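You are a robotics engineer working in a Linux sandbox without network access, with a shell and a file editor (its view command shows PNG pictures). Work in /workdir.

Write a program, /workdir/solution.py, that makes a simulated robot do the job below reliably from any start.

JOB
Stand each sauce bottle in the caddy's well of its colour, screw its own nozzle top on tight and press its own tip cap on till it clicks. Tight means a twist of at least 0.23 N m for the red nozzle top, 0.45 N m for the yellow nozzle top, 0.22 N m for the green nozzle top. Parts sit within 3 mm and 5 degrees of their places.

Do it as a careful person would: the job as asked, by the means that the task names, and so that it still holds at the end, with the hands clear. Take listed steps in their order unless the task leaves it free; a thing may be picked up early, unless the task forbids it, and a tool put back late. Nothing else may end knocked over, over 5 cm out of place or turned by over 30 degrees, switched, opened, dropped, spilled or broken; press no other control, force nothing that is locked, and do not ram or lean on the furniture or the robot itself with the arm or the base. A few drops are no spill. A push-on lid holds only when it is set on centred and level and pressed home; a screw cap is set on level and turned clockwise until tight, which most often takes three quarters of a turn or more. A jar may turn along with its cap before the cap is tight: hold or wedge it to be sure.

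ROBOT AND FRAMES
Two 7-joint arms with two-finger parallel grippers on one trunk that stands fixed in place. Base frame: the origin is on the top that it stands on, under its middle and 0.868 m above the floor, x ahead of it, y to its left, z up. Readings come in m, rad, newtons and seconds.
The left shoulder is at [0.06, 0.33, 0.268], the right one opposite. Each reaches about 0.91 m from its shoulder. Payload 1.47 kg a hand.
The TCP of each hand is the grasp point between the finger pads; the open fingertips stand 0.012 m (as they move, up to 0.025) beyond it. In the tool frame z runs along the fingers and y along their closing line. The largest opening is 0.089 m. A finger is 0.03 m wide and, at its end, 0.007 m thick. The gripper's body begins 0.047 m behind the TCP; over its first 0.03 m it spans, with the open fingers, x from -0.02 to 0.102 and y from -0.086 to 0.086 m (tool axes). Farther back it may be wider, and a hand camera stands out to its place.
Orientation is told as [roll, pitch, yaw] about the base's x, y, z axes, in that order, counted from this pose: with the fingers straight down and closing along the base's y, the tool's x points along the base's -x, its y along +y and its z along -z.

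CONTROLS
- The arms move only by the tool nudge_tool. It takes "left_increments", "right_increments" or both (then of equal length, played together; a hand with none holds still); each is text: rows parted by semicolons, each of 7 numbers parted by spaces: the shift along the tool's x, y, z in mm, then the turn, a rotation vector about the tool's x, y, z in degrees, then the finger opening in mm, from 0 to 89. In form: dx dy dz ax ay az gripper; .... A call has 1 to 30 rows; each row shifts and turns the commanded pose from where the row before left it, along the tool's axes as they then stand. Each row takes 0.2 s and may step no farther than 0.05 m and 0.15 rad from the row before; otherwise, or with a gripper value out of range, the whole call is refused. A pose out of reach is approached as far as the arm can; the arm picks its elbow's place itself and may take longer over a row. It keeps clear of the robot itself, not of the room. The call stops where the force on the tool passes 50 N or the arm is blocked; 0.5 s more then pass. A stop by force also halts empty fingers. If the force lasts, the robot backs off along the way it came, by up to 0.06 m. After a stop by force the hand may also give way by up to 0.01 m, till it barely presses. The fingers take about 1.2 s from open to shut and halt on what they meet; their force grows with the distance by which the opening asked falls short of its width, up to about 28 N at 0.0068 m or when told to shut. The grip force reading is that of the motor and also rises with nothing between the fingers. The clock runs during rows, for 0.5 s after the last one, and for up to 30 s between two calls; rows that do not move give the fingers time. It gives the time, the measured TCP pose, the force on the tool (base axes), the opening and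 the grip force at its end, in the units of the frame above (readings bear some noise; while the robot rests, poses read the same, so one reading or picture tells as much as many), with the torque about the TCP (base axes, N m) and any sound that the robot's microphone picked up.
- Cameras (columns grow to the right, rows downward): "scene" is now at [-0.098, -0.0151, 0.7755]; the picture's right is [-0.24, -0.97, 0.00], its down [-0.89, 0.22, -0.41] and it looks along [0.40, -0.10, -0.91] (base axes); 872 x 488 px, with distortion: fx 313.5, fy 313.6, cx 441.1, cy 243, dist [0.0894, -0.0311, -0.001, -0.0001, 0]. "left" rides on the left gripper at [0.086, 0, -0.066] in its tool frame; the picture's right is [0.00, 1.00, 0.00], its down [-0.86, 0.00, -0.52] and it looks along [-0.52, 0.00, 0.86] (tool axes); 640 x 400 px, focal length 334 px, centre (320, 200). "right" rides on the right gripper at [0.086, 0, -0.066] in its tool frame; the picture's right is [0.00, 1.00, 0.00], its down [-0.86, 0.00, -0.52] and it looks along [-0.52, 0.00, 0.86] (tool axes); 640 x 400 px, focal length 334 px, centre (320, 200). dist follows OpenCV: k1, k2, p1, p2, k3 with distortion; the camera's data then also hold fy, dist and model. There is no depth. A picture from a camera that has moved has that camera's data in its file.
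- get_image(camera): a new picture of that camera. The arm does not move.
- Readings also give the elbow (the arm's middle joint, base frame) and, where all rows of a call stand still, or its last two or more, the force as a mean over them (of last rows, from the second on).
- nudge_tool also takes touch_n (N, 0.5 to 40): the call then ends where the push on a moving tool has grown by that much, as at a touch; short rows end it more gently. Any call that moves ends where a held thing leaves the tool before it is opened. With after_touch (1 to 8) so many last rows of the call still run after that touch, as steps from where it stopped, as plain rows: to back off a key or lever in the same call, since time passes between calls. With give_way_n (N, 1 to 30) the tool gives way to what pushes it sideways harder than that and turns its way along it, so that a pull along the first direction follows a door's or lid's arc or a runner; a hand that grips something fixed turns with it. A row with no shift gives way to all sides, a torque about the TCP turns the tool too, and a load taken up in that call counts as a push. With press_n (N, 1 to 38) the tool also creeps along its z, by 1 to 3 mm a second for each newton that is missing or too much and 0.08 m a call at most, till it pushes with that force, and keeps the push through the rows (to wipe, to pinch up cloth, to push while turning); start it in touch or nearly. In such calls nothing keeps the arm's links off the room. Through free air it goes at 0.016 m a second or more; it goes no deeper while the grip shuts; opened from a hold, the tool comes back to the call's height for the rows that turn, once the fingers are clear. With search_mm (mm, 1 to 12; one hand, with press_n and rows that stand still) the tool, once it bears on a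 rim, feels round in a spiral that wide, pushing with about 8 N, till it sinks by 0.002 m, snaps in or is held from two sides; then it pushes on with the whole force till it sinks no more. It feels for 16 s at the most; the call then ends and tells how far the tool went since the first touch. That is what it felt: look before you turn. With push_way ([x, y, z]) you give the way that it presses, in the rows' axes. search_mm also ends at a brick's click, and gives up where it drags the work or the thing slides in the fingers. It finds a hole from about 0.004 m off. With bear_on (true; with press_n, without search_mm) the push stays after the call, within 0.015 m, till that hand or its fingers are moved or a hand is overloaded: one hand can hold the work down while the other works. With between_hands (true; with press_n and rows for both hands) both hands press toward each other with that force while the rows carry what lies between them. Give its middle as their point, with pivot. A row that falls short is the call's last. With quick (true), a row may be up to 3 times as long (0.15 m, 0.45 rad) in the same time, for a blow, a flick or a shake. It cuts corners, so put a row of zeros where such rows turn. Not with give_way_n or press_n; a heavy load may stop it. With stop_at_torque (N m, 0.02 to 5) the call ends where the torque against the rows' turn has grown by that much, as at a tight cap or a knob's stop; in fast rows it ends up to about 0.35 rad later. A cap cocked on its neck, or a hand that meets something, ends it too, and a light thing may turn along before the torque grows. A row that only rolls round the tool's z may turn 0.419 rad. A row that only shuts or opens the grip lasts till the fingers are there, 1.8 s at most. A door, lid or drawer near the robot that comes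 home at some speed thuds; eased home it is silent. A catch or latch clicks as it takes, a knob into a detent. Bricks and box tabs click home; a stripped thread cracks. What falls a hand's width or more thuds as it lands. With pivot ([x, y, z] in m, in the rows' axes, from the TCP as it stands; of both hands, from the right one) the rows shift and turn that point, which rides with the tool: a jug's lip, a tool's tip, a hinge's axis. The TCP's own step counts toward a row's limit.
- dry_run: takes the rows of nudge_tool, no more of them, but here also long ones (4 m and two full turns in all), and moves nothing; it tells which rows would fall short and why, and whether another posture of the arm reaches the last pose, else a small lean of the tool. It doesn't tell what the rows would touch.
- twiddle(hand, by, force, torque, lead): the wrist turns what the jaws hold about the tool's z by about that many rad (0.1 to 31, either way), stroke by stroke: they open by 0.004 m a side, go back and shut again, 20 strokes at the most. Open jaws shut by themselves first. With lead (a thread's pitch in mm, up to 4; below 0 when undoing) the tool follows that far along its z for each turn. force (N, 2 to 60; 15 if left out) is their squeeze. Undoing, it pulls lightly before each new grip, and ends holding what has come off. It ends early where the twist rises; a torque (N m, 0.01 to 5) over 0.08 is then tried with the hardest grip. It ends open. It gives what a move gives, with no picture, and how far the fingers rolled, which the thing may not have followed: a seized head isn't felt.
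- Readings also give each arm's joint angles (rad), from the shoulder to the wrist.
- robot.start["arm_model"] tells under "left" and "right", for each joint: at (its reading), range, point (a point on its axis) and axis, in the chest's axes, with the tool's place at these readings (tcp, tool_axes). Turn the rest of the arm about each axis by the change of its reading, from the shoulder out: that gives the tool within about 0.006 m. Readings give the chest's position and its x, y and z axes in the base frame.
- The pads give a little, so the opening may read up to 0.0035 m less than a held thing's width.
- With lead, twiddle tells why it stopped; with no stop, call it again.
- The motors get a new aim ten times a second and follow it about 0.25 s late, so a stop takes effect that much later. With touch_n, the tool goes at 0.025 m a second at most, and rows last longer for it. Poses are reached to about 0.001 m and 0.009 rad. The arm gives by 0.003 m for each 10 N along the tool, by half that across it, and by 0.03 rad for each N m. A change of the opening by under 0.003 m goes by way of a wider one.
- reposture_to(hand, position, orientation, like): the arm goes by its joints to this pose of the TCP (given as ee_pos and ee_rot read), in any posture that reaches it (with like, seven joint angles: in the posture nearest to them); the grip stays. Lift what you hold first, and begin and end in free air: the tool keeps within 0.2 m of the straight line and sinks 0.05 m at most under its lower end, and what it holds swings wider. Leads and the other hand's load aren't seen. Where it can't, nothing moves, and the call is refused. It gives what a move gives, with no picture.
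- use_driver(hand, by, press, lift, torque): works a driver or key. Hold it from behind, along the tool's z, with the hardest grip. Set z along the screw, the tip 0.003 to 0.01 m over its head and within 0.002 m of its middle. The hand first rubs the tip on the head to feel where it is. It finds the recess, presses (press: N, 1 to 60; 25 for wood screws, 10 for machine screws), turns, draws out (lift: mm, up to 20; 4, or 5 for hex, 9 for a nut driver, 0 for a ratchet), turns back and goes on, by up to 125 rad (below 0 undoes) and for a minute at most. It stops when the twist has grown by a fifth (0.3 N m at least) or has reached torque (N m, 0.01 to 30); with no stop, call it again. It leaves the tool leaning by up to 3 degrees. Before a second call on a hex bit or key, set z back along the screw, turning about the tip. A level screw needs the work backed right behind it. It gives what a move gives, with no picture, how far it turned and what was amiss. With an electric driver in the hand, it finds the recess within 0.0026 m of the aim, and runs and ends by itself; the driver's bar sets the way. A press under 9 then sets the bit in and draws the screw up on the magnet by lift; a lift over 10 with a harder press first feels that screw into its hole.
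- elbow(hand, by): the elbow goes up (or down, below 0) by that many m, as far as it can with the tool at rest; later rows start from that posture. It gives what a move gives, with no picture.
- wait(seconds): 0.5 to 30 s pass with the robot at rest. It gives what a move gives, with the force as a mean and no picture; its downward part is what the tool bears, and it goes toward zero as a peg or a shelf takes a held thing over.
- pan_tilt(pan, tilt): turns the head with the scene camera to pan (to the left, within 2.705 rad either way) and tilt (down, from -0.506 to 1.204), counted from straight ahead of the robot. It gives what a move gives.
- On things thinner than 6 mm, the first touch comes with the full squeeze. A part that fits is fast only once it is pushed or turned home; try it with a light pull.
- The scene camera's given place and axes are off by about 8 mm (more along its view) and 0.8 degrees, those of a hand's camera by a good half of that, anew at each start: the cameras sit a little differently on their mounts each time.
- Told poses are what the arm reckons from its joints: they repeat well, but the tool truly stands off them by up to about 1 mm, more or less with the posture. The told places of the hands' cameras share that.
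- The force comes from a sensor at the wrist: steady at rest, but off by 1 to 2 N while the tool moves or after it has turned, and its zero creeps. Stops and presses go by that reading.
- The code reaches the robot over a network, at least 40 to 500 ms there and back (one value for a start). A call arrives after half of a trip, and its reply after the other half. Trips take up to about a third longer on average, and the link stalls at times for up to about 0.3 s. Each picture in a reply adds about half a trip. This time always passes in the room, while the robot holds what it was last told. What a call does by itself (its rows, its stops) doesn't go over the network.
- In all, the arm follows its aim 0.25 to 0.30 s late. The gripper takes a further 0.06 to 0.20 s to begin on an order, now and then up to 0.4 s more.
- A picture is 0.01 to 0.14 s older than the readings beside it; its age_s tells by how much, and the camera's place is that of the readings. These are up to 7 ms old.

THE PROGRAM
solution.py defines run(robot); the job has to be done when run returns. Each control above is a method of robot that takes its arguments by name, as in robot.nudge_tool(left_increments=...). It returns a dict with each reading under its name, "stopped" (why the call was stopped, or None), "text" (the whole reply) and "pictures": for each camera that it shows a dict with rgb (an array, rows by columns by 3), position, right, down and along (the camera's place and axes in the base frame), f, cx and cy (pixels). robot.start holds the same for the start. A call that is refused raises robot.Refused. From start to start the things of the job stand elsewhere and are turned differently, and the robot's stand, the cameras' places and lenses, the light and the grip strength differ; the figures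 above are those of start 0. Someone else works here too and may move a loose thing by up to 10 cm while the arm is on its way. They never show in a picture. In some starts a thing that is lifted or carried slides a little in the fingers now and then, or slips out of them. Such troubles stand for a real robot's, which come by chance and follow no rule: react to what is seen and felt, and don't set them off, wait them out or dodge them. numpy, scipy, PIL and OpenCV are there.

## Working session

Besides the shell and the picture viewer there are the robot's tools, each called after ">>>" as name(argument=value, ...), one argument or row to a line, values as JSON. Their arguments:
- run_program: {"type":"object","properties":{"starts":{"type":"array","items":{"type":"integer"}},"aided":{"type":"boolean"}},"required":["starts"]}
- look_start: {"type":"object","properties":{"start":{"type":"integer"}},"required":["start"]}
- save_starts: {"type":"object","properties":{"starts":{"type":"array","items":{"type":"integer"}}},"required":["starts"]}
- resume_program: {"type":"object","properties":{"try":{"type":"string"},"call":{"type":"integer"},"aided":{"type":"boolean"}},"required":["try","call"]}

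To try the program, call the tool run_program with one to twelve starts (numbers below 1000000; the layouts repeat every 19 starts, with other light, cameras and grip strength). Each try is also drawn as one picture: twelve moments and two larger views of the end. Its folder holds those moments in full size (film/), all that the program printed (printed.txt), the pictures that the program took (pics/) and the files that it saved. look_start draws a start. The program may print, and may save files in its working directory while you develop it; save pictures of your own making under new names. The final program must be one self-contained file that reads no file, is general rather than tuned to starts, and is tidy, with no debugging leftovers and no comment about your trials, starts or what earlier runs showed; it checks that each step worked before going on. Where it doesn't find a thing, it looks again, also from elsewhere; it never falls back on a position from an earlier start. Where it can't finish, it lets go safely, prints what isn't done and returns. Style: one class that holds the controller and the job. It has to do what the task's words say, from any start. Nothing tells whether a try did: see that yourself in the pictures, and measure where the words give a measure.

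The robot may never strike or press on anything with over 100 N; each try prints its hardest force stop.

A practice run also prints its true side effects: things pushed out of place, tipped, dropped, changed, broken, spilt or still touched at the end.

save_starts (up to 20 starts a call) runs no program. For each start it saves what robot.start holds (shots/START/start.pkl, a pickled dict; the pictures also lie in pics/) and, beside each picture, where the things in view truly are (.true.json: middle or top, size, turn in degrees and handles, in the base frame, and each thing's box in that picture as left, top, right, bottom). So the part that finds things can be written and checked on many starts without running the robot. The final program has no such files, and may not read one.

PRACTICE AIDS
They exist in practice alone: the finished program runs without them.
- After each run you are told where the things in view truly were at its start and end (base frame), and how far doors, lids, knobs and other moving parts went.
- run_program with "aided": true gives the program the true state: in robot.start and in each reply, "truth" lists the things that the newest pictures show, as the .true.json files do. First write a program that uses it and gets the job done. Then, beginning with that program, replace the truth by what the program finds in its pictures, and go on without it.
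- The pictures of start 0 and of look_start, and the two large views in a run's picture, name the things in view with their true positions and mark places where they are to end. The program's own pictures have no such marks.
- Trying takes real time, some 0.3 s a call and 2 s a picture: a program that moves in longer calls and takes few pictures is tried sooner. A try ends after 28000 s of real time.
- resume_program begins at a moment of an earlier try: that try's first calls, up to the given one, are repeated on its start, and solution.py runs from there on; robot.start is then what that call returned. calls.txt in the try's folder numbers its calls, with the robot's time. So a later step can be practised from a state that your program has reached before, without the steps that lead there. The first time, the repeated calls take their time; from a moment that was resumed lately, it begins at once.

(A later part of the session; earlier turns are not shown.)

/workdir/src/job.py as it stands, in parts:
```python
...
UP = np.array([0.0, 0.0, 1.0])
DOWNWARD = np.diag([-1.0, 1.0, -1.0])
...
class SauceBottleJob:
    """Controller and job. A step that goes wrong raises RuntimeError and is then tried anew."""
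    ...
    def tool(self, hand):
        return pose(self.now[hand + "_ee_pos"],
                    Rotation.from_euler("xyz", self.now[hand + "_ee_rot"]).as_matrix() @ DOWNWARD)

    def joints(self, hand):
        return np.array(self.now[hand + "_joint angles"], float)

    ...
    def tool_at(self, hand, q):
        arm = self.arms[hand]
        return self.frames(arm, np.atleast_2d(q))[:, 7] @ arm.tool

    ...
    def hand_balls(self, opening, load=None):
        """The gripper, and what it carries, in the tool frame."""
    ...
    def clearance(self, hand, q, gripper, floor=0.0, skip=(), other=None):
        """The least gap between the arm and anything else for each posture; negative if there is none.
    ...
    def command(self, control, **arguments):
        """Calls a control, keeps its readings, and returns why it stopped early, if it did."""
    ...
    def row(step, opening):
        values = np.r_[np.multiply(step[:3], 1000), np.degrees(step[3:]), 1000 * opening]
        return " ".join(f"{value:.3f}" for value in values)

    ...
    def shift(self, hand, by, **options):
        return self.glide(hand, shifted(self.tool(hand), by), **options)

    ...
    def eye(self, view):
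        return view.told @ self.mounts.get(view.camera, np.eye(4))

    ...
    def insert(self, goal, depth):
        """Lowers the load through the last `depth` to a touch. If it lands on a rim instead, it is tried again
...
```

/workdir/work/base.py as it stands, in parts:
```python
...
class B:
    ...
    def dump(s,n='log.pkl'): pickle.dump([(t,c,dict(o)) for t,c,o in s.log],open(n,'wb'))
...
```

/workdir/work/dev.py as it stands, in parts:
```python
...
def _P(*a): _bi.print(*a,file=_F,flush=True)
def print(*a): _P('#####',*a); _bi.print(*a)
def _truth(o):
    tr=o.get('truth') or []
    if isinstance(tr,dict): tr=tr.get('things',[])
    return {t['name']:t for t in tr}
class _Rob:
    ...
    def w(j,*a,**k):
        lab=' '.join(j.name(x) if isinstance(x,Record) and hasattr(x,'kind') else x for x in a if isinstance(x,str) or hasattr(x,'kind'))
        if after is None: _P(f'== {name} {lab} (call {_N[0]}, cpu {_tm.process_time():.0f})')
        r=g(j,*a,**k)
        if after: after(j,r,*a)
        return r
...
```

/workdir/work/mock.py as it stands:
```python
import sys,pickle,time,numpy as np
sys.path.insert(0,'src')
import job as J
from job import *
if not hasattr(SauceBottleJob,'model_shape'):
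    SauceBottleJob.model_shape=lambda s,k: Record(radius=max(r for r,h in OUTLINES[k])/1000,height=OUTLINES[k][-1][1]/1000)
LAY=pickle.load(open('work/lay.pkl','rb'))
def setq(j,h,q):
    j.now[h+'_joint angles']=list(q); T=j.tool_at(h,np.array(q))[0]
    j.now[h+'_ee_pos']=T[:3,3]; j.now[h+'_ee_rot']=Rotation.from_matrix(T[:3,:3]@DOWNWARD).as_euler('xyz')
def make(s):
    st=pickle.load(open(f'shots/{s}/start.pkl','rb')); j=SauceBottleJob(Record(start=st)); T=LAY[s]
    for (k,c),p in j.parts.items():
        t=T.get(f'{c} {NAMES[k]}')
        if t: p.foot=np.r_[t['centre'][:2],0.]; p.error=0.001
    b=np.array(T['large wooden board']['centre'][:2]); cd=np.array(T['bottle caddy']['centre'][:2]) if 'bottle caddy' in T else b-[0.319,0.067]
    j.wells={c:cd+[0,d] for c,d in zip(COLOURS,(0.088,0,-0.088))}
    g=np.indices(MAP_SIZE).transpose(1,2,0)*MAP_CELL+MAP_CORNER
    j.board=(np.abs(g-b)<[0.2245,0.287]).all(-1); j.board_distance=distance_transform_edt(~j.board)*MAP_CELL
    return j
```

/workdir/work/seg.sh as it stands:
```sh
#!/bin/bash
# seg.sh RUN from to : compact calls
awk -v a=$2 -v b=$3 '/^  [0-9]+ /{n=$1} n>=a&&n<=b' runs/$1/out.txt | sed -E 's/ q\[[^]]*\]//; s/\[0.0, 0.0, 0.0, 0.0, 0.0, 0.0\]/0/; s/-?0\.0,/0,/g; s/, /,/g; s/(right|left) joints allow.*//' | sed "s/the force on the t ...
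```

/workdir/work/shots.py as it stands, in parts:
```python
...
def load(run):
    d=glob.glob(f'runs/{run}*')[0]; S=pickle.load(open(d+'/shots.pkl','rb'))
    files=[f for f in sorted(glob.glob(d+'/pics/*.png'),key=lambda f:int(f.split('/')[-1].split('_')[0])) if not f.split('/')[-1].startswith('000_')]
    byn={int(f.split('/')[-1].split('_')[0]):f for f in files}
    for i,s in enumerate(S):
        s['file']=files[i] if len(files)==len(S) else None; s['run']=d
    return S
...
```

```bash
cd /workdir && work/seg.sh 019_start31 54 80 330; grep -E '^  (5[6-9]|6[0-9]|7[0-2]) ' runs/019_start31/out.txt | grep -o 'q\[[^]]*\]'; grep -v '^  [0-9]' runs/019_start31/out.txt | head -40 | cut -c1-250
```

```text
  54 [92.7|143] r repost dq=0.030 -> [0.1275,-0.4086,0.208] [0,-0.599,1.831] F[0.2,0.1,-0.5] T[-0.09,0.06,-0.01] w0.0621 
  55 dry_run right hand would fall short: row 1,2 (row 1: the arm would meet the robot's body; short by 0.071 m and 0.0 rad; another posture of the arm reaches the last pose)
  56 reposture_to REFUSED it found no way there; nothing moved {'hand': 'right','position': [0.1262569548842853,-0.4101703716303211,0.2074197136541977],'orientation': [1.7319479184152442e-14,0.799999999999979,-1.5707963267948983],'like': [-0.15302359094325388,-1.2050442567707185,-1.0277385420421596,2.698473360244087,-0.235682373
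  57 [95.1|146] r repost dq=0.015 -> [0.1277,-0.4087,0.2078] [-0.003,-0.6,1.831] F[0,0.4,-0.3] T[-0.13,0.03,-0.03] w0.0621 
  58 dry_run right hand would fall short: row 1,2 (row 1: the arm would meet the robot's body; short by 0.07 m and 0.0 rad; another posture of the arm reaches the last pose)
  59 [97.0|149] r repost dq=0.005 -> [0.1301,-0.4073,0.208] [-0.002,-0.599,2.36] F[0.3,0.6,-0.5] T[-0.17,0.07,0.02] w0.0621 
== pick right green nozzle top (call 60,cpu 20)
  62 pic right
     seen right rt 0.99 e3.6 [0 0 0]; yt 1.00 e1.9 [0 2 0]; gb 0.93 e3.2 [-1  1 -1]; gt 0.99 e2.9 [1 0 0]
  63 [101.8|156] r 6r [69.4,0,101.9,-0.1,-0.2,0.1] g62  -> [0.1296,-0.4066,0.0839] [0.007,-0.606,2.353] F[0.2,0.3,-0.2] T[-0.16,0.04,0.0] w0.0621 
  65 pic right
     seen right rt 0.99 e3.6 [0 0 0]; yt 0.99 e2.1 [0 1 0]; gt 1.00 e1.4 [1 0 0]
  66 [107.2|164] r 11r [29.9,0,43.8,0.3,0.2,-0.2] g62 touch_n=4 -> [0.129,-0.4065,0.0315] [-0.003,-0.601,2.358] F[0.3,-0.1,0.0] T[0.01,0.05,0.01] w0.0621 
  67 [109.6|169] r 1r 0 g0  -> [0.1289,-0.4064,0.0315] [-0.003,-0.599,2.358] F[0.4,0,0.0] T[0.01,0.06,0.02] w0.0429 
  68 [110.7|171] r 8r [-104.3,-0.5,-152.8,0,0,0.0] g0  -> [0.1292,-0.407,0.0407] [-0.003,-0.599,2.36] F[0.4,-0.2,-0.5] T[0.04,0.07,0.0] w0.0429  right hand out of reach,approached as far as the arm can: row 1 (row 1: the arm would meet the robot's body; short by 0.017 m and 0.0 rad) INHAND [0,-1,8] tilt 0
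  69 [111.7|173] r 7r [-99.1,-0.4,-145.2,0,0,0.0] g0  -> [0.1292,-0.407,0.0406] [-0.003,-0.599,2.358] F[0.4,-0.1,-0.5] T[0.04,0.08,0.01] w0.0429  right hand out of reach,approached as far as the arm can: row 1 (row 1: the arm would meet the robot's body; short by 0.029 m and 0.0 rad) INHAND [0,-1,8] tilt 0
  70 [112.8|174] r 7r [-99.2,-0.4,-145.3,0,0,0.0] g0  -> [0.1292,-0.407,0.0406] [-0.003,-0.599,2.358] F[0.1,-0.1,-0.5] T[0.03,0.03,0.0] w0.0429  right hand out of reach,approached as far as the arm can: row 1 (row 1: the arm would meet the robot's body; short by 0.029 m and 0.0 rad) INHAND [0,-1,8] tilt 0
== set_down right (call 70,cpu 21)
  71 [113.8|176] r 7r [-99.2,-0.4,-145.3,0,0,0.0] g0  -> [0.1292,-0.407,0.0406] [-0.003,-0.599,2.358] F[0.3,-0.1,-0.7] T[0.05,0.07,0.01] w0.0429  right hand out of reach,approached as far as the arm can: row 1 (row 1: the arm would meet the robot's body; short by 0.029 m and 0.0 rad) INHAND [0,-1,8] tilt 0
  72 [114.9|179] r 7r [-99.2,-0.4,-145.3,0,0,0.0] g0  -> [0.1292,-0.407,0.0406] [-0.003,-0.599,2.358] F[0.2,-0.1,-0.6] T[0.04,0.05,0.0] w0.0429  right hand out of reach,approached as far as the arm can: row 1 (row 1: the arm would meet the robot's body; short by 0.029 m and 0.0 rad) INHAND [0,-1,8] tilt 0
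  73 [116.0|180] r 7r [-99.2,-0.4,-145.3,0,0,0.0] g0  -> [0.1292,-0.407,0.0406] [-0.003,-0.599,2.358] F[0.2,0,-0.3] T[0.02,0.05,0.01] w0.0429  right hand out of reach,approached as far as the arm can: row 1 (row 1: the arm would meet the robot's body; short by 0.029 m and 0.0 rad) INHAND [0,-1,8] tilt 0
  74 [117.5|183] r 7r [-99.2,-0.4,-145.3,0,0,0.0] g0  -> [0.1292,-0.407,0.0406] [-0.003,-0.599,2.358] F[0,0,-0.6] T[0.03,0.03,-0.01] w0.0429  right hand out of reach,approached as far as the arm can: row 1 (row 1: the arm would meet the robot's body; short by 0.029 m and 0.0 rad) INHAND [0,-1,8] tilt 0
  75 [118.5|185] r 7r [-99.2,-0.4,-145.3,0,0,0.0] g0  -> [0.1292,-0.407,0.0406] [-0.003,-0.599,2.358] F[0,0,-0.7] T[0.04,0.04,-0.01] w0.0429  right hand out of reach,approached as far as the arm can: row 1 (row 1: the arm would meet the robot's body; short by 0.029 m and 0.0 rad) INHAND [0,-1,8] tilt 0
  76 [119.6|187] r 7r [-99.2,-0.4,-145.3,0,0,0.0] g0  -> [0.1292,-0.407,0.0406] [-0.003,-0.599,2.358] F[0.1,-0.2,-0.6] T[0.05,0.05,0.0] w0.0429  right hand out of reach,approached as far as the arm can: row 1 (row 1: the arm would meet the robot's body; short by 0.029 m and 0.0 rad) INHAND [0,-1,8] tilt 0
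  77 [122.9|193] r 7r [-99.2,-0.4,-145.3,0,0,0.0] g0  -> [0.1292,-0.407,0.0406] [-0.003,-0.599,2.358] F[0,0,-0.5] T[0.03,0.04,0.0] w0.0429  right hand out of reach,approached as far as the arm can: row 1 (row 1: the arm would meet the robot's body; short by 0.029 m and 0.0 rad) INHAND [0,-1,8] tilt 0
  78 [124.0|196] r 7r [-99.2,-0.4,-145.3,0,0,0.0] g0  -> [0.1292,-0.407,0.0406] [-0.003,-0.599,2.358] F[0.1,-0.1,-0.3] T[0.02,0.03,0.0] w0.0429  right hand out of reach,approached as far as the arm can: row 1 (row 1: the arm would meet the robot's body; short by 0.029 m and 0.0 rad) INHAND [0,-1,8] tilt 0
  79 [125.0|197] r 7r [-99.2,-0.4,-145.3,0,0,0.0] g0  -> [0.1292,-0.407,0.0406] [-0.003,-0.599,2.358] F[0.1,-0.1,-0.2] T[0.02,0.02,0.0] w0.0429  right hand out of reach,approached as far as the arm can: row 1 (row 1: the arm would meet the robot's body; short by 0.029 m and 0.0 rad) INHAND [0,-1,8] tilt 0
  80 [128.6|204] r 7r [-99.2,-0.4,-145.3,0,0,0.0] g0  -> [0.1292,-0.407,0.0406] [-0.003,-0.599,2.358] F[0,0,-0.3] T[0.01,0.02,0.0] w0.0429  right hand out of reach,approached as far as the arm can: row 1 (row 1: the arm would meet the robot's body; short by 0.029 m and 0.0 rad) INHAND [0,-1,8] tilt 0
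q[-0.48, -0.94, -0.55, 2.75, -0.11, 1.78, 0.61]
q[-0.61, -0.78, -0.17, 2.73, -0.07, 1.78, 0.1]
q[-0.6, -0.5, -0.23, 2.96, -0.11, 1.28, 0.08]
q[-0.58, -0.26, -0.26, 3.0, -0.1, 1.0, 0.05]
q[-0.58, -0.26, -0.26, 3.0, -0.1, 1.0, 0.05]
q[-0.59, -0.31, -0.26, 3.0, -0.1, 1.05, 0.05]
q[-0.59, -0.31, -0.26, 3.0, -0.1, 1.05, 0.05]
q[-0.59, -0.31, -0.26, 3.0, -0.1, 1.05, 0.05]
q[-0.59, -0.31, -0.26, 3.0, -0.1, 1.05, 0.05]
q[-0.59, -0.31, -0.26, 3.0, -0.1, 1.05, 0.05]
== survey  (call 0, cpu 1)
     seen scene rb 1.00 e23.8 [22 -4 -1]; rt 1.00 e21.4 [22 -4  0]; yb 0.90 e27.6 [22 -4 -1]; yt 0.88 e28.9 [22 -4  0]; gb 0.88 e28.0 [22 -3 -1]
     seen right 
     seen left 
     seen scene rb 1.00 e23.8 [22 -4 -1]; rt 1.00 e21.4 [22 -4  0]; yb 0.89 e28.4 [22 -4 -1]; yt 0.98 e22.9 [23 -4  0]; gb 0.92 e25.7 [22 -3 -1]
     seen right rb 0.83 e14.6 [-5 -5 -1]; rc 0.92 e12.3 [-5 -4 -1]; yt 0.99 e11.0 [ 0 -4  0]; gt 0.99 e11.1 [-3 -4  0]; gc 0.83 e17.1 [-2 -3 -1]
     seen right rt 0.97 e12.8 [-1  2  0]; yb 0.84 e15.9 [-4  2  0]; yt 0.97 e10.2 [-5  7  0]
     seen right yb 0.84 e15.9 [-4  2  0]; yt 0.97 e10.3 [-6  1  0]; gt 0.96 e10.6 [-7  2  0]
     seen right yt 0.93 e11.3 [ 2 -4  0]; gt 0.98 e11.0 [ 0 -3  0]; gc 0.98 e11.9 [ 1 -2 -1]
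     seen right rb 0.97 e11.6 [ 5  0 -1]; yt 0.93 e11.3 [ 2 -4  0]; gb 0.85 e13.3 [ 9  0 -1]; gt 0.97 e11.5 [7 3 0]; gc 0.94 e12.7 [ 8  3 -1]
     mount [-0.0054 -0.003  -0.008 ] [ 0.0014  0.0024 -0.0085] {'red': array([ 0.2847, -0.1419]), 'yellow': array([ 0.2848, -0.2299]), 'green': array([ 0.285 , -0.3179])} [0.285, -0.23, 0.026]
     seen right rt 0.98 e5.7 [ 0 -1  0]; yb 0.99 e4.3 [0 0 0]; yt 1.00 e2.4 [0 0 0]; gb 0.97 e2.8 [ 0  0 -1]
     seen right yb 0.97 e3.6 [-1  1  0]; yt 0.99 e2.9 [0 0 0]; gb 0.97 e2.8 [ 0  0 -1]; gt 1.00 e3.1 [0 0 0]
     seen right yt 0.98 e3.5 [0 0 0]; gb 0.97 e2.8 [ 0  0 -1]; gt 1.00 e3.1 [0 0 0]; gc 0.97 e6.4 [ 2  0 -1]
     seen right rb 1.00 e3.9 [ 1 -2 -1]; yt 0.98 e3.5 [0 0 0]; gb 0.98 e2.5 [ 0 -1 -1]; gt 0.98 e3.9 [1 0 0]; gc 1.00 e4.5 [ 1 -1 -1]
     seen scene rb 1.00 e3.9 [ 1 -2 -1]; rt 0.98 e5.7 [ 0 -1  0]; yb 0.97 e3.6 [-1  1  0]; yt 0.98 e3.5 [0 0 0]; gb 0.98 e2.5 [ 0 -1 -1]
     seen right rb 0.99 e2.9 [-1  0 -1]; rc 1.00 e3.2 [ 0  0 -1]; yt 1.00 e3.7 [0 0 0]; gb 0.98 e2.5 [ 0 -1 -1]; gt 0.99 e3.8 [0 0 0]; gc 0.98 e5.4 [ 0 -1 -1]
     seen left rt 0.98 e5.7 [ 0 -1  0]; yb 0.97 e3.6 [-1  1  0]; yc 0.86 e14.6 [ 3  3 -1]; gb 0.98 e2.5 [ 0 -1 -1]
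== look_at  (call 37, cpu 14)
     seen right rt 0.99 e3.6 [0 0 0]; yb 0.87 e3.0 [-1  0  0]; yc 1.00 e2.4 [ 0  1 -1]
== relay green nozzle top (call 43, cpu 15)
== take green nozzle top (call 43, cpu 15)
== pick right green nozzle top (call 46, cpu 18)
     seen right rb 0.95 e2.4 [ 0  1 -1]; rt 0.99 e3.6 [0 0 0]; yb 0.87 e3.0 [-1  0  0]; yt 1.00 e2.8 [0 1 0]; yc 1.00 e2.4 [ 0  1 -1]; gb 0.98 e2.5 [ 0 -1 -1]
     seen right rb 0.95 e2.4 [ 0  1 -1]; rt 0.99 e3.6 [0 0 0]; yt 1.00 e2.8 [0 1 0]; gt 0.99 e2.9 [1 0 0]
== pick right green nozzle top (call 60, cpu 20)
     seen right rt 0.99 e3.6 [0 0 0]; yt 1.00 e1.9 [0 2 0]; gb 0.93 e3.2 [-1  1 -1]; gt 0.99 e2.9 [1 0 0]
     seen right rt 0.99 e3.6 [0 0 0]; yt 0.99 e2.1 [0 1 0]; gt 1.00 e1.4 [1 0 0]
== set_down right (call 70, cpu 21)
##### Trouble: no free way for the right arm.
== relay green nozzle top (call 88, cpu 35)
== take green nozzle top (call 88, cpu 35)
     seen scene rt 0.99 e3.6 [0 0 0]; yb 0.87 e3.0 [-1  0  0]
##### Trouble: the green nozzle top was not found.
== stand_bottle green sauce bottle (call 357, cpu 322)
== take green sauce bottle (call 357, cpu 322)
##### Trouble: no free way for the right arm.
== stand_bottle green sauce bottle (call 375, cpu 336)
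== take green sauce bottle (call 375, cpu 336)
##### Trouble: no free way for the right arm.
```

```bash
cd /workdir && grep -h "REFUSED" runs/019_start*/out.txt runs/018*/out.txt runs/017*/out.txt | wc -l; python3 - <<'EOF'
import re,glob,sys,ast
sys.path.insert(0,'work')
from mock import *
np.set_printoptions(precision=2,suppress=True,linewidth=200)
j=make(0)
for p in j.parts.values(): p.foot=None
j.wells={}; j.board_distance[:]=1
def selfgap(h,q,w):
    return j.clearance(h,np.atleast_2d(q),j.hand_balls(w),-1,other=np.array([1.1,-0.2,0,2.1,0,1.2,0])*(1 if h=='right' else -1,1,1,1,1,1,1))
for f in sorted(glob.glob('runs/01[789]*/out.txt')):
    q={}; w={}; n=0
    for l in open(f):
        m=re.match(r'  (\d+) \[.*?\] ([lr]) .* w([\d.]+) q(\[.*?\])(.*)',l)
        if m:
            h='left' if m[2]=='l' else 'right'; q[h]=np.array(eval(m[4])); w[h]=float(m[3])
            if 'robot\'s body' in m[5] and n<3: n+=1; print(f[5:16],m[1],'BODY',h,q[h],selfgap(h,q[h],w[h])*1000)
        m=re.match(r'  (\d+) reposture_to REFUSED (.*?) (\{.*\})',l)
        if m and n<4:
            n+=1; k=ast.literal_eval(m[3]); h=k['hand']; g=np.array(k['like']); print(f[5:16],m[1],'REF',h,q[h],g,selfgap(h,np.linspace(q[h],g,5),w[h])*1000)
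EOF
grep -h "dry_run" runs/019*/out.txt | cut -c1-200 | head -30
```

```text
291
018_start9/ 46 BODY right [ 0.81 -1.06 -0.85  3.04 -0.24  1.38 -2.08] [22.21]
018_start9/ 49 BODY right [ 0.8  -1.06 -0.85  3.04 -0.24  1.38 -2.08] [22.21]
018_start9/ 50 BODY right [ 0.8  -1.06 -0.85  3.04 -0.24  1.38 -2.08] [22.21]
018_start9/ 55 REF right [ 0.37 -0.98 -0.25  2.85  0.21  1.69 -2.37] [ 0.88 -1.21 -0.67  2.86 -0.06  1.65 -1.94] [19.9  17.35 16.25 16.51 17.99]
019_start24 87 REF right [ 0.07 -1.07 -0.07  2.79 -0.01  1.74  0.23] [ 0.26 -1.21 -0.68  2.83 -0.09  1.73 -2.01] [42.89 42.05 25.68 14.47 21.48]
019_start29 73 REF right [ 0.34 -0.65 -0.38  2.57  1.85 -0.47 -1.97] [-0.31 -0.51 -0.2   2.52  0.91  0.3  -1.46] [85.62 86.58 87.52 88.46 89.4 ]
019_start29 74 REF right [ 0.34 -0.65 -0.38  2.57  1.85 -0.47 -1.97] [-0.36 -0.51 -0.16  2.52  0.94  0.29 -1.75] [85.62 86.65 87.67 88.68 89.69]
019_start29 75 REF right [ 0.34 -0.65 -0.38  2.57  1.85 -0.47 -1.97] [-0.37 -0.51 -0.15  2.52  0.94  0.29 -2.02] [85.62 86.64 87.66 88.67 89.67]
019_start29 76 REF right [ 0.34 -0.65 -0.38  2.57  1.85 -0.47 -1.97] [-0.3  -0.51 -0.21  2.52  0.91  0.29 -1.21] [85.62 86.66 87.69 88.71 89.72]
019_start31 56 REF right [-1.13 -0.8   0.    2.75  0.11  1.78  0.17] [-0.15 -1.21 -1.03  2.7  -0.24  1.85 -2.04] [24.79 34.41 14.47 12.91 17.45]
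019_start31 68 BODY right [-0.59 -0.31 -0.26  3.   -0.1   1.05  0.05] [29.01]
019_start31 69 BODY right [-0.59 -0.31 -0.26  3.   -0.1   1.05  0.05] [29.01]
  37 dry_run right hand would fall short: row 1, 2 (row 1: the arm would meet the robot's body; short by 0.141 m and 0.0 rad; no clear posture reaches the last pose from here; it does with the tool tu
  38 dry_run right hand would fall short: row 1, 2 (row 1: the arm would meet the robot's body; short by 0.139 m and 0.0 rad; no clear posture reaches the last pose from here)
  40 dry_run right hand would fall short: row 1, 2 (row 1: the arm would meet the robot's body; short by 0.139 m and 0.0 rad; no clear posture reaches the last pose from here)
  44 dry_run right hand would fall short: row 1, 2 (row 1: the arm would meet the robot's body; short by 0.062 m and 0.0 rad; another posture of the arm reaches the last pose)
  48 dry_run right hand would fall short: row 1, 2 (row 1: the arm would meet the robot's body; short by 0.062 m and 0.0 rad; another posture of the arm reaches the last pose)
  52 dry_run right hand would fall short: row 1, 2 (row 1: the arm would meet the robot's body; short by 0.068 m and 0.0 rad; no clear posture reaches the last pose from here; it does with the tool tu
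  55 dry_run right hand would fall short: row 1, 2 (row 1: the arm would meet the robot's body; short by 0.14 m and 0.0 rad; no clear posture reaches the last pose from here)
  59 dry_run right hand would fall short: row 1, 2 (row 1: the arm would meet the robot's body; short by 0.062 m and 0.0 rad; another posture of the arm reaches the last pose)
  77 dry_run right hand would fall short: row 1, 2 (row 1: the arm would meet the robot's body; short by 0.077 m and 0.0 rad; no clear posture reaches the last pose from here)
  79 dry_run right hand would fall short: row 1, 2 (row 1: the arm would meet the robot's body; short by 0.077 m and 0.0 rad; no clear posture reaches the last pose from here)
  82 dry_run right hand would fall short: row 1, 2 (row 1: the arm would meet the robot's body; short by 0.076 m and 0.0 rad; another posture of the arm reaches the last pose)
  85 dry_run right hand would fall short: row 1, 2 (row 1: the arm would meet the robot's body; short by 0.074 m and 0.0 rad; no clear posture reaches the last pose from here; it does with the tool tu
  89 dry_run right hand would fall short: row 1, 2 (row 1: the arm would meet the robot's body; short by 0.077 m and 0.0 rad; no clear posture reaches the last pose from here)
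  92 dry_run right hand would fall short: row 1, 2 (row 1: the arm would meet the robot's body; short by 0.077 m and 0.0 rad; no clear posture reaches the last pose from here)
  95 dry_run right hand would fall short: row 1, 2 (row 1: the arm would meet the robot's body; short by 0.077 m and 0.0 rad; no clear posture reaches the last pose from here)
  97 dry_run right hand would fall short: row 1, 2 (row 1: the arm would meet the robot's body; short by 0.074 m and 0.0 rad; another posture of the arm reaches the last pose)
  100 dry_run right hand would fall short: row 1, 2 (row 1: the arm would meet the robot's body; short by 0.077 m and 0.0 rad; no clear posture reaches the last pose from here)
  55 dry_run right hand would fall short: row 1, 2 (row 1: the arm would meet the robot's body; short by 0.071 m and 0.0 rad; another posture of the arm reaches the last pose)
  58 dry_run right hand would fall short: row 1, 2 (row 1: the arm would meet the robot's body; short by 0.07 m and 0.0 rad; another posture of the arm reaches the last pose)
  70 dry_run right hand would fall short: row 1, 2 (row 1: the arm would meet the robot's body; short by 0.066 m and 0.0 rad; another posture of the arm reaches the last pose)
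  72 dry_run right hand would fall short: row 1 (row 1: the arm would meet the robot's body; short by 0.062 m and 0.0 rad; another posture of the arm reaches the last pose)
```

```bash
cd /workdir && cat > work/xbuild.sh <<'EOF'
#!/bin/bash
# xbuild.sh EXPERIMENT.py : job + dev harness + embedded arm model + experiment(j, robot)
cd /workdir && cat src/job.py work/dev.py > solution.py && python3 - >> solution.py <<'PY'
import pickle,numpy as np,json
st=pickle.load(open('shots/0/start.pkl','rb'))
print('_ARM='+json.dumps(st['arm_model'],default=lambda a:np.asarray(a).tolist()))
print('''
def run(robot):
    r=_Rob(robot); r.start=dict(robot.start); r.start.setdefault('arm_model',_ARM); _TR.update(_truth(robot.start)); j=r.job=SauceBottleJob(r)
    try: experiment(j,r)
    except Exception: _P(_tb.format_exc()); _bi.print(_tb.format_exc()[-600:])
    finally: _pk.dump(_SH,open('shots.pkl','wb'))
''')
PY
cat $1 >> solution.py && python3 -m py_compile solution.py && echo built
EOF
chmod +x work/xbuild.sh; cat > work/x1.py <<'EOF'
def experiment(j,r):
    h='right'; j.opening[h]=0
    def rep(q,like=True):
        T=j.tool_at(h,q)[0]; a=Rotation.from_matrix(T[:3,:3]@DOWNWARD).as_euler('xyz')
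        try:
            j.command('reposture_to',hand=h,position=T[:3,3].tolist(),orientation=a.tolist(),**({'like':list(map(float,q))} if like else {})); _P('OK',q); return True
        except RuntimeError as e: _P('NO',q); return False
    q0=j.joints(h); _P(q0,j.now['text'])
    for ax in range(6):
        for sg in (1,-1):
            _P(ax,sg,r.r.dry_run(right_increments=j.row(np.eye(6)[ax]*sg*(0.05 if ax<3 else 0.4),0))['text'][:200])
    if j.tool(h)[2,3]>0.2:
        rep(q0)
        for k in (0,1,3,4,5,6):
            for d in (0.15,-0.15):
                if rep(q0+d*np.eye(7)[k]): rep(q0)
        g=np.array([-0.31,-0.51,-0.2,2.52,0.91,0.3,-1.46])
        for s in (0.25,0.5,0.75,1):
            rep(q0+s*(g-q0))
        rep(g,False)
    else:
        hov=np.array([-0.61,-0.78,-0.17,2.73,-0.07,1.78,0.1])
        if not rep(q0+0.3*(hov-q0)) and not rep(hov):
            for by in (0.03,-0.03):
                j.command('elbow',hand=h,by=by)
                j.shift(h,0.03*UP)
EOF
work/xbuild.sh work/x1.py
```

```text
built
```

>>> resume_program(
  try="019_start29",
  call=72,
  aided=true,
)

```text
start 29: the program crashed; ended at 112 s after 0 calls; force stops 0; side effects: green sauce tip is still touched; picture: runs/020_start29/film.png
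truly, at the start (base frame, m): red sauce bottle middle [0.178, -0.214, 0.073], turned -51.0 degrees; yellow sauce bottle middle [0.134, -0.032, 0.073], turned -131.0 degrees; green sauce bottle middle [0.232, -0.025, 0.073], turned 20.0 degrees; red nozzle top middle [0.316, -0.03, 0.025], turned 36.0 degrees; red tip cap middle [0.295, -0.541, 0.011], turned -97.0 degrees; yellow nozzle top middle [0.147, -0.623, 0.025], turned 160.0 degrees; yellow tip cap middle [0.163, 0.065, 0.011], turned -145.0 degrees; green nozzle top middle [0.391, -0.527, 0.025], turned -61.0 degrees; green tip cap middle [0.211, -0.336, 0.011], turned -75.0 degrees; fork middle [0.498, -0.134, 0.022], turned 20.0 degrees; fork middle [0.59, -0.021, 0.025], turned 68.0 degrees; fork middle [0.641, -0.002, 0.022], turned 144.0 degrees; large wooden board middle [0.604, -0.163, 0.006], turned -90.0 degrees; fork middle [0.658, -0.125, 0.022], turned -34.0 degrees; slotted spoon middle [0.53, -0.247, 0.022], turned -105.0 degrees; bottle caddy middle [0.285, -0.23, 0.026], turned -90.0 degrees
truly, at the end (base frame, m): red sauce bottle middle [0.178, -0.214, 0.073], turned -51.0 degrees; yellow sauce bottle middle [0.134, -0.032, 0.073], turned -131.0 degrees; green sauce bottle middle [0.232, -0.025, 0.073], turned 20.0 degrees; red nozzle top middle [0.316, -0.03, 0.025], turned 36.0 degrees; red tip cap middle [0.295, -0.541, 0.011], turned -97.0 degrees; yellow tip cap middle [0.163, 0.065, 0.011], turned -145.0 degrees; green nozzle top middle [0.391, -0.527, 0.025], turned -61.0 degrees; green tip cap middle [0.454, -0.514, 0.314], turned -99.0 degrees; slotted spoon middle [0.53, -0.247, 0.022], turned -105.0 degrees; bottle caddy middle [0.285, -0.23, 0.026], turned -90.0 degrees
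)
          ~~~~~~~~~~~~~~^^^^^^^^^^^^^^^
  File "<frozen runpy>", line 294, in run_path
  File "<frozen runpy>", line 98, in _run_module_code
  File "<frozen runpy>", line 88, in _run_code
  File "solution.py", line 1437, in <module>
    _ARM={"left": {"at": [0.54629, 0.2447, 0.22602, 1.66661, -0.05812, 1.23691, -2.35794], "range": [[-3.05433, 3.05433], [-2.02458, 2.05949], [-3.05433, 3.05433], [-0.05236, 3.15905], [-3.05433, 3.05433], [-1.65806, 3.10669], [-3.05433, 3.05433]], "point": [[0.06, 0.33, 0.0], [0.06, 0.33, 0.0], [0.1206, 0.2931, 0.2843], [0.1569, 0.2573, 0.2719], [0.407, 0.0139, 0.2328], [0.407, 0.0139, 0.2328], [0.4608, -0.0398, 0.1357]], "axis": [[0.0, 0.0, -1.0], [0.5195, 0.8545, 0.0], [-0.2069, 0.1258, -0.9702], [0.6921, 0.7198, -0.0543], [-0.6685, 0.6676, 0.3278], [0.7068, 0.7075, 0.0007], [-0.0004, -0.0005, 1.0]], "slides": [false, false, false, false, false, false, false], "tcp": [0.4609, -0.0397, -0.0141], "tool_axes": [[-1.0, 0.0013, -0.0004], [0.0013, 1.0, 0.0005], [0.0004, 0.0005, -1.0]]}, "right": {"at": [-1.52926, -0.26686, -0.01833, 2.06664, -0.00506, 1.34286, 1.59785], "range": [[-3.05433, 3.05433], [-2.02458, 2.05949], [-3.05433, 3.05433], [-0.05236, 3.15905], [-3.05433, 3.05433], [-1.65806, 3.10669], [-3.05433, 3.05433]], "point": [[0.06, -0.33, 0.0], [0.06, -0.33, 0.0], [0.0568, -0.2528, 0.2827], [0.0579, -0.3034, 0.2965], [0.0663, -0.6545, 0.2943], [0.0663, -0.6545, 0.2943], [0.0682, -0.7303, 0.1972]], "axis": [[0.0, 0.0, 1.0], [0.9991, 0.0415, 0.0], [-0.011, 0.2636, 0.9646], [0.9997, 0.0238, 0.0049], [0.0243, -0.9736, -0.2269], [0.9997, 0.0249, 0.0], [0.0, 0.0009, -1.0]], "slides": [false, false, false, false, false, false, false], "tcp": [0.0682, -0.7302, 0.0474], "tool_axes": [[-1.0, 0.0022, 0.0], [0.0022, 1.0, 0.0009], [0.0, 0.0009, -1.0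]]}}
                                                                                                                                                                                                                                                                                                                                                                                                                                                                                                                                                                                                                                              ^^^^^
NameError: name 'false' is not defined. Did you mean: 'False'?
```

>>> resume_program(
  try="019_start31",
  call=68,
  aided=true,
)

```text
start 31: the program crashed; ended at 111 s after 0 calls; force stops 0; side effects: green sauce nozzle is still touched; picture: runs/021_start31/film.png
truly, at the start (base frame, m): red sauce bottle middle [0.327, -0.437, 0.073], turned -108.0 degrees; yellow sauce bottle middle [0.328, -0.015, 0.073], turned 87.0 degrees; green sauce bottle middle [0.149, -0.265, 0.073], turned -78.0 degrees; red nozzle top middle [0.146, 0.069, 0.025], turned 61.0 degrees; red tip cap middle [0.345, -0.515, 0.011], turned -174.0 degrees; yellow nozzle top middle [0.168, -0.339, 0.025], turned -94.0 degrees; yellow tip cap middle [0.296, 0.087, 0.011], turned 17.0 degrees; slotted spoon middle [0.53, -0.247, 0.022], turned -105.0 degrees; fork middle [0.498, -0.134, 0.022], turned 20.0 degrees; fork middle [0.59, -0.021, 0.025], turned 68.0 degrees; fork middle [0.641, -0.002, 0.022], turned 144.0 degrees; bottle caddy middle [0.285, -0.23, 0.026], turned -90.0 degrees; large wooden board middle [0.605, -0.163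, 0.006], turned -90.0 degrees; fork middle [0.658, -0.125, 0.022], turned -34.0 degrees; spoon middle [0.678, -0.172, 0.018], turned -15.0 degrees
truly, at the end (base frame, m): red sauce bottle middle [0.327, -0.437, 0.073], turned -108.0 degrees; yellow sauce bottle middle [0.328, -0.015, 0.073], turned 87.0 degrees; green sauce bottle middle [0.149, -0.265, 0.073], turned -78.0 degrees; red nozzle top middle [0.146, 0.069, 0.025], turned 61.0 degrees; red tip cap middle [0.345, -0.515, 0.011], turned -174.0 degrees; yellow nozzle top middle [0.168, -0.339, 0.025], turned -94.0 degrees; yellow tip cap middle [0.296, 0.087, 0.011], turned 17.0 degrees; green nozzle top middle [0.125, -0.403, 0.034], turned -25.0 degrees; bottle caddy middle [0.285, -0.23, 0.026], turned -90.0 degrees; slotted spoon middle [0.53, -0.247, 0.022], turned -105.0 degrees
)
          ~~~~~~~~~~~~~~^^^^^^^^^^^^^^^
  File "<frozen runpy>", line 294, in run_path
  File "<frozen runpy>", line 98, in _run_module_code
  File "<frozen runpy>", line 88, in _run_code
  File "solution.py", line 1437, in <module>
    _ARM={"left": {"at": [0.54629, 0.2447, 0.22602, 1.66661, -0.05812, 1.23691, -2.35794], "range": [[-3.05433, 3.05433], [-2.02458, 2.05949], [-3.05433, 3.05433], [-0.05236, 3.15905], [-3.05433, 3.05433], [-1.65806, 3.10669], [-3.05433, 3.05433]], "point": [[0.06, 0.33, 0.0], [0.06, 0.33, 0.0], [0.1206, 0.2931, 0.2843], [0.1569, 0.2573, 0.2719], [0.407, 0.0139, 0.2328], [0.407, 0.0139, 0.2328], [0.4608, -0.0398, 0.1357]], "axis": [[0.0, 0.0, -1.0], [0.5195, 0.8545, 0.0], [-0.2069, 0.1258, -0.9702], [0.6921, 0.7198, -0.0543], [-0.6685, 0.6676, 0.3278], [0.7068, 0.7075, 0.0007], [-0.0004, -0.0005, 1.0]], "slides": [false, false, false, false, false, false, false], "tcp": [0.4609, -0.0397, -0.0141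], "tool_axes": [[-1.0, 0.0013, -0.0004], [0.0013, 1.0, 0.0005], [0.0004, 0.0005, -1.0]]}, "right": {"at": [-1.52926, -0.26686, -0.01833, 2.06664, -0.00506, 1.34286, 1.59785], "range": [[-3.05433, 3.05433], [-2.02458, 2.05949], [-3.05433, 3.05433], [-0.05236, 3.15905], [-3.05433, 3.05433], [-1.65806, 3.10669], [-3.05433, 3.05433]], "point": [[0.06, -0.33, 0.0], [0.06, -0.33, 0.0], [0.0568, -0.2528, 0.2827], [0.0579, -0.3034, 0.2965], [0.0663, -0.6545, 0.2943], [0.0663, -0.6545, 0.2943], [0.0682, -0.7303, 0.1972]], "axis": [[0.0, 0.0, 1.0], [0.9991, 0.0415, 0.0], [-0.011, 0.2636, 0.9646], [0.9997, 0.0238, 0.0049], [0.0243, -0.9736, -0.2269], [0.9997, 0.0249, 0.0], [0.0, 0.0009, -1.0]], "slides": [false, false, false, false, false, false, false], "tcp": [0.0682, -0.7302, 0.0474], "tool_axes": [[-1.0, 0.0022, 0.0], [0.0022, 1.0, 0.0009], [0.0, 0.0009, -1.0]]}}
                                                                                                                                                                                                                                                                                                                                                                                                                                                                                                                                                                                                                                              ^^^^^
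NameError: name 'false' is not defined. Did you mean: 'False'?
```

```bash
cd /workdir && sed -i "s/print('_ARM='+json.dumps(st\['arm_model'\],default=lambda a:np.asarray(a).tolist()))/print('_ARM='+json.dumps(st['arm_model'],default=lambda a:np.asarray(a).tolist()).replace('false','False'))/" work/xbuild.sh && work/xbuild.sh work/x1.py && cd /tmp && python3 -c "import runpy; runpy.run_path('/workdir/solution.py'); print('ok')"
```

```text
built
ok
```

>>> resume_program(
  try="019_start29",
  call=72,
  aided=true,
)

```text
start 29: the program ran to its end; ended at 148 s after 42 calls; force stops 0; side effects: green sauce tip is still touched; picture: runs/022_start29/film.png
truly, at the start (base frame, m): red sauce bottle middle [0.178, -0.214, 0.073], turned -51.0 degrees; yellow sauce bottle middle [0.134, -0.032, 0.073], turned -131.0 degrees; green sauce bottle middle [0.232, -0.025, 0.073], turned 20.0 degrees; red nozzle top middle [0.316, -0.03, 0.025], turned 36.0 degrees; red tip cap middle [0.295, -0.541, 0.011], turned -97.0 degrees; yellow nozzle top middle [0.147, -0.623, 0.025], turned 160.0 degrees; yellow tip cap middle [0.163, 0.065, 0.011], turned -145.0 degrees; green nozzle top middle [0.391, -0.527, 0.025], turned -61.0 degrees; green tip cap middle [0.211, -0.336, 0.011], turned -75.0 degrees; fork middle [0.498, -0.134, 0.022], turned 20.0 degrees; fork middle [0.59, -0.021, 0.025], turned 68.0 degrees; fork middle [0.641, -0.002, 0.022], turned 144.0 degrees; large wooden board middle [0.604, -0.163, 0.006], turned -90.0 degrees; fork middle [0.658, -0.125, 0.022], turned -34.0 degrees; slotted spoon middle [0.53, -0.247, 0.022], turned -105.0 degrees; bottle caddy middle [0.285, -0.23, 0.026], turned -90.0 degrees
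truly, at the end (base frame, m): red sauce bottle middle [0.178, -0.214, 0.073], turned -51.0 degrees; yellow sauce bottle middle [0.134, -0.032, 0.073], turned -131.0 degrees; green sauce bottle middle [0.232, -0.025, 0.073], turned 20.0 degrees; red nozzle top middle [0.316, -0.03, 0.025], turned 36.0 degrees; red tip cap middle [0.295, -0.541, 0.011], turned -97.0 degrees; yellow tip cap middle [0.163, 0.065, 0.011], turned -145.0 degrees; green nozzle top middle [0.391, -0.527, 0.025], turned -61.0 degrees; green tip cap middle [0.495, -0.562, 0.351], turned -78.0 degrees
```

>>> resume_program(
  try="019_start31",
  call=68,
  aided=true,
)

```text
start 31: the program ran to its end; ended at 116 s after 13 calls; force stops 0; side effects: green sauce nozzle is still touched; picture: runs/023_start31/film.png
truly, at the start (base frame, m): red sauce bottle middle [0.327, -0.437, 0.073], turned -108.0 degrees; yellow sauce bottle middle [0.328, -0.015, 0.073], turned 87.0 degrees; green sauce bottle middle [0.149, -0.265, 0.073], turned -78.0 degrees; red nozzle top middle [0.146, 0.069, 0.025], turned 61.0 degrees; red tip cap middle [0.345, -0.515, 0.011], turned -174.0 degrees; yellow nozzle top middle [0.168, -0.339, 0.025], turned -94.0 degrees; yellow tip cap middle [0.296, 0.087, 0.011], turned 17.0 degrees; slotted spoon middle [0.53, -0.247, 0.022], turned -105.0 degrees; fork middle [0.498, -0.134, 0.022], turned 20.0 degrees; fork middle [0.59, -0.021, 0.025], turned 68.0 degrees; fork middle [0.641, -0.002, 0.022], turned 144.0 degrees; bottle caddy middle [0.285, -0.23, 0.026], turned -90.0 degrees; large wooden board middle [0.605, -0.163, 0.006], turned -90.0 degrees; fork middle [0.658, -0.125, 0.022], turned -34.0 degrees; spoon middle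 [0.678, -0.172, 0.018], turned -15.0 degrees
truly, at the end (base frame, m): red sauce bottle middle [0.327, -0.437, 0.073], turned -108.0 degrees; yellow sauce bottle middle [0.328, -0.015, 0.073], turned 87.0 degrees; green sauce bottle middle [0.149, -0.265, 0.073], turned -78.0 degrees; red nozzle top middle [0.146, 0.069, 0.025], turned 61.0 degrees; red tip cap middle [0.345, -0.515, 0.011], turned -174.0 degrees; yellow nozzle top middle [0.168, -0.339, 0.025], turned -94.0 degrees; yellow tip cap middle [0.296, 0.087, 0.011], turned 17.0 degrees; green nozzle top middle [0.137, -0.413, 0.08], turned -25.0 degrees; green tip cap middle [0.102, -0.513, 0.011], turned -106.0 degrees; bottle caddy middle [0.285, -0.23, 0.026], turned -90.0 degrees; slotted spoon middle [0.53, -0.247, 0.022], turned -105.0 degrees
```

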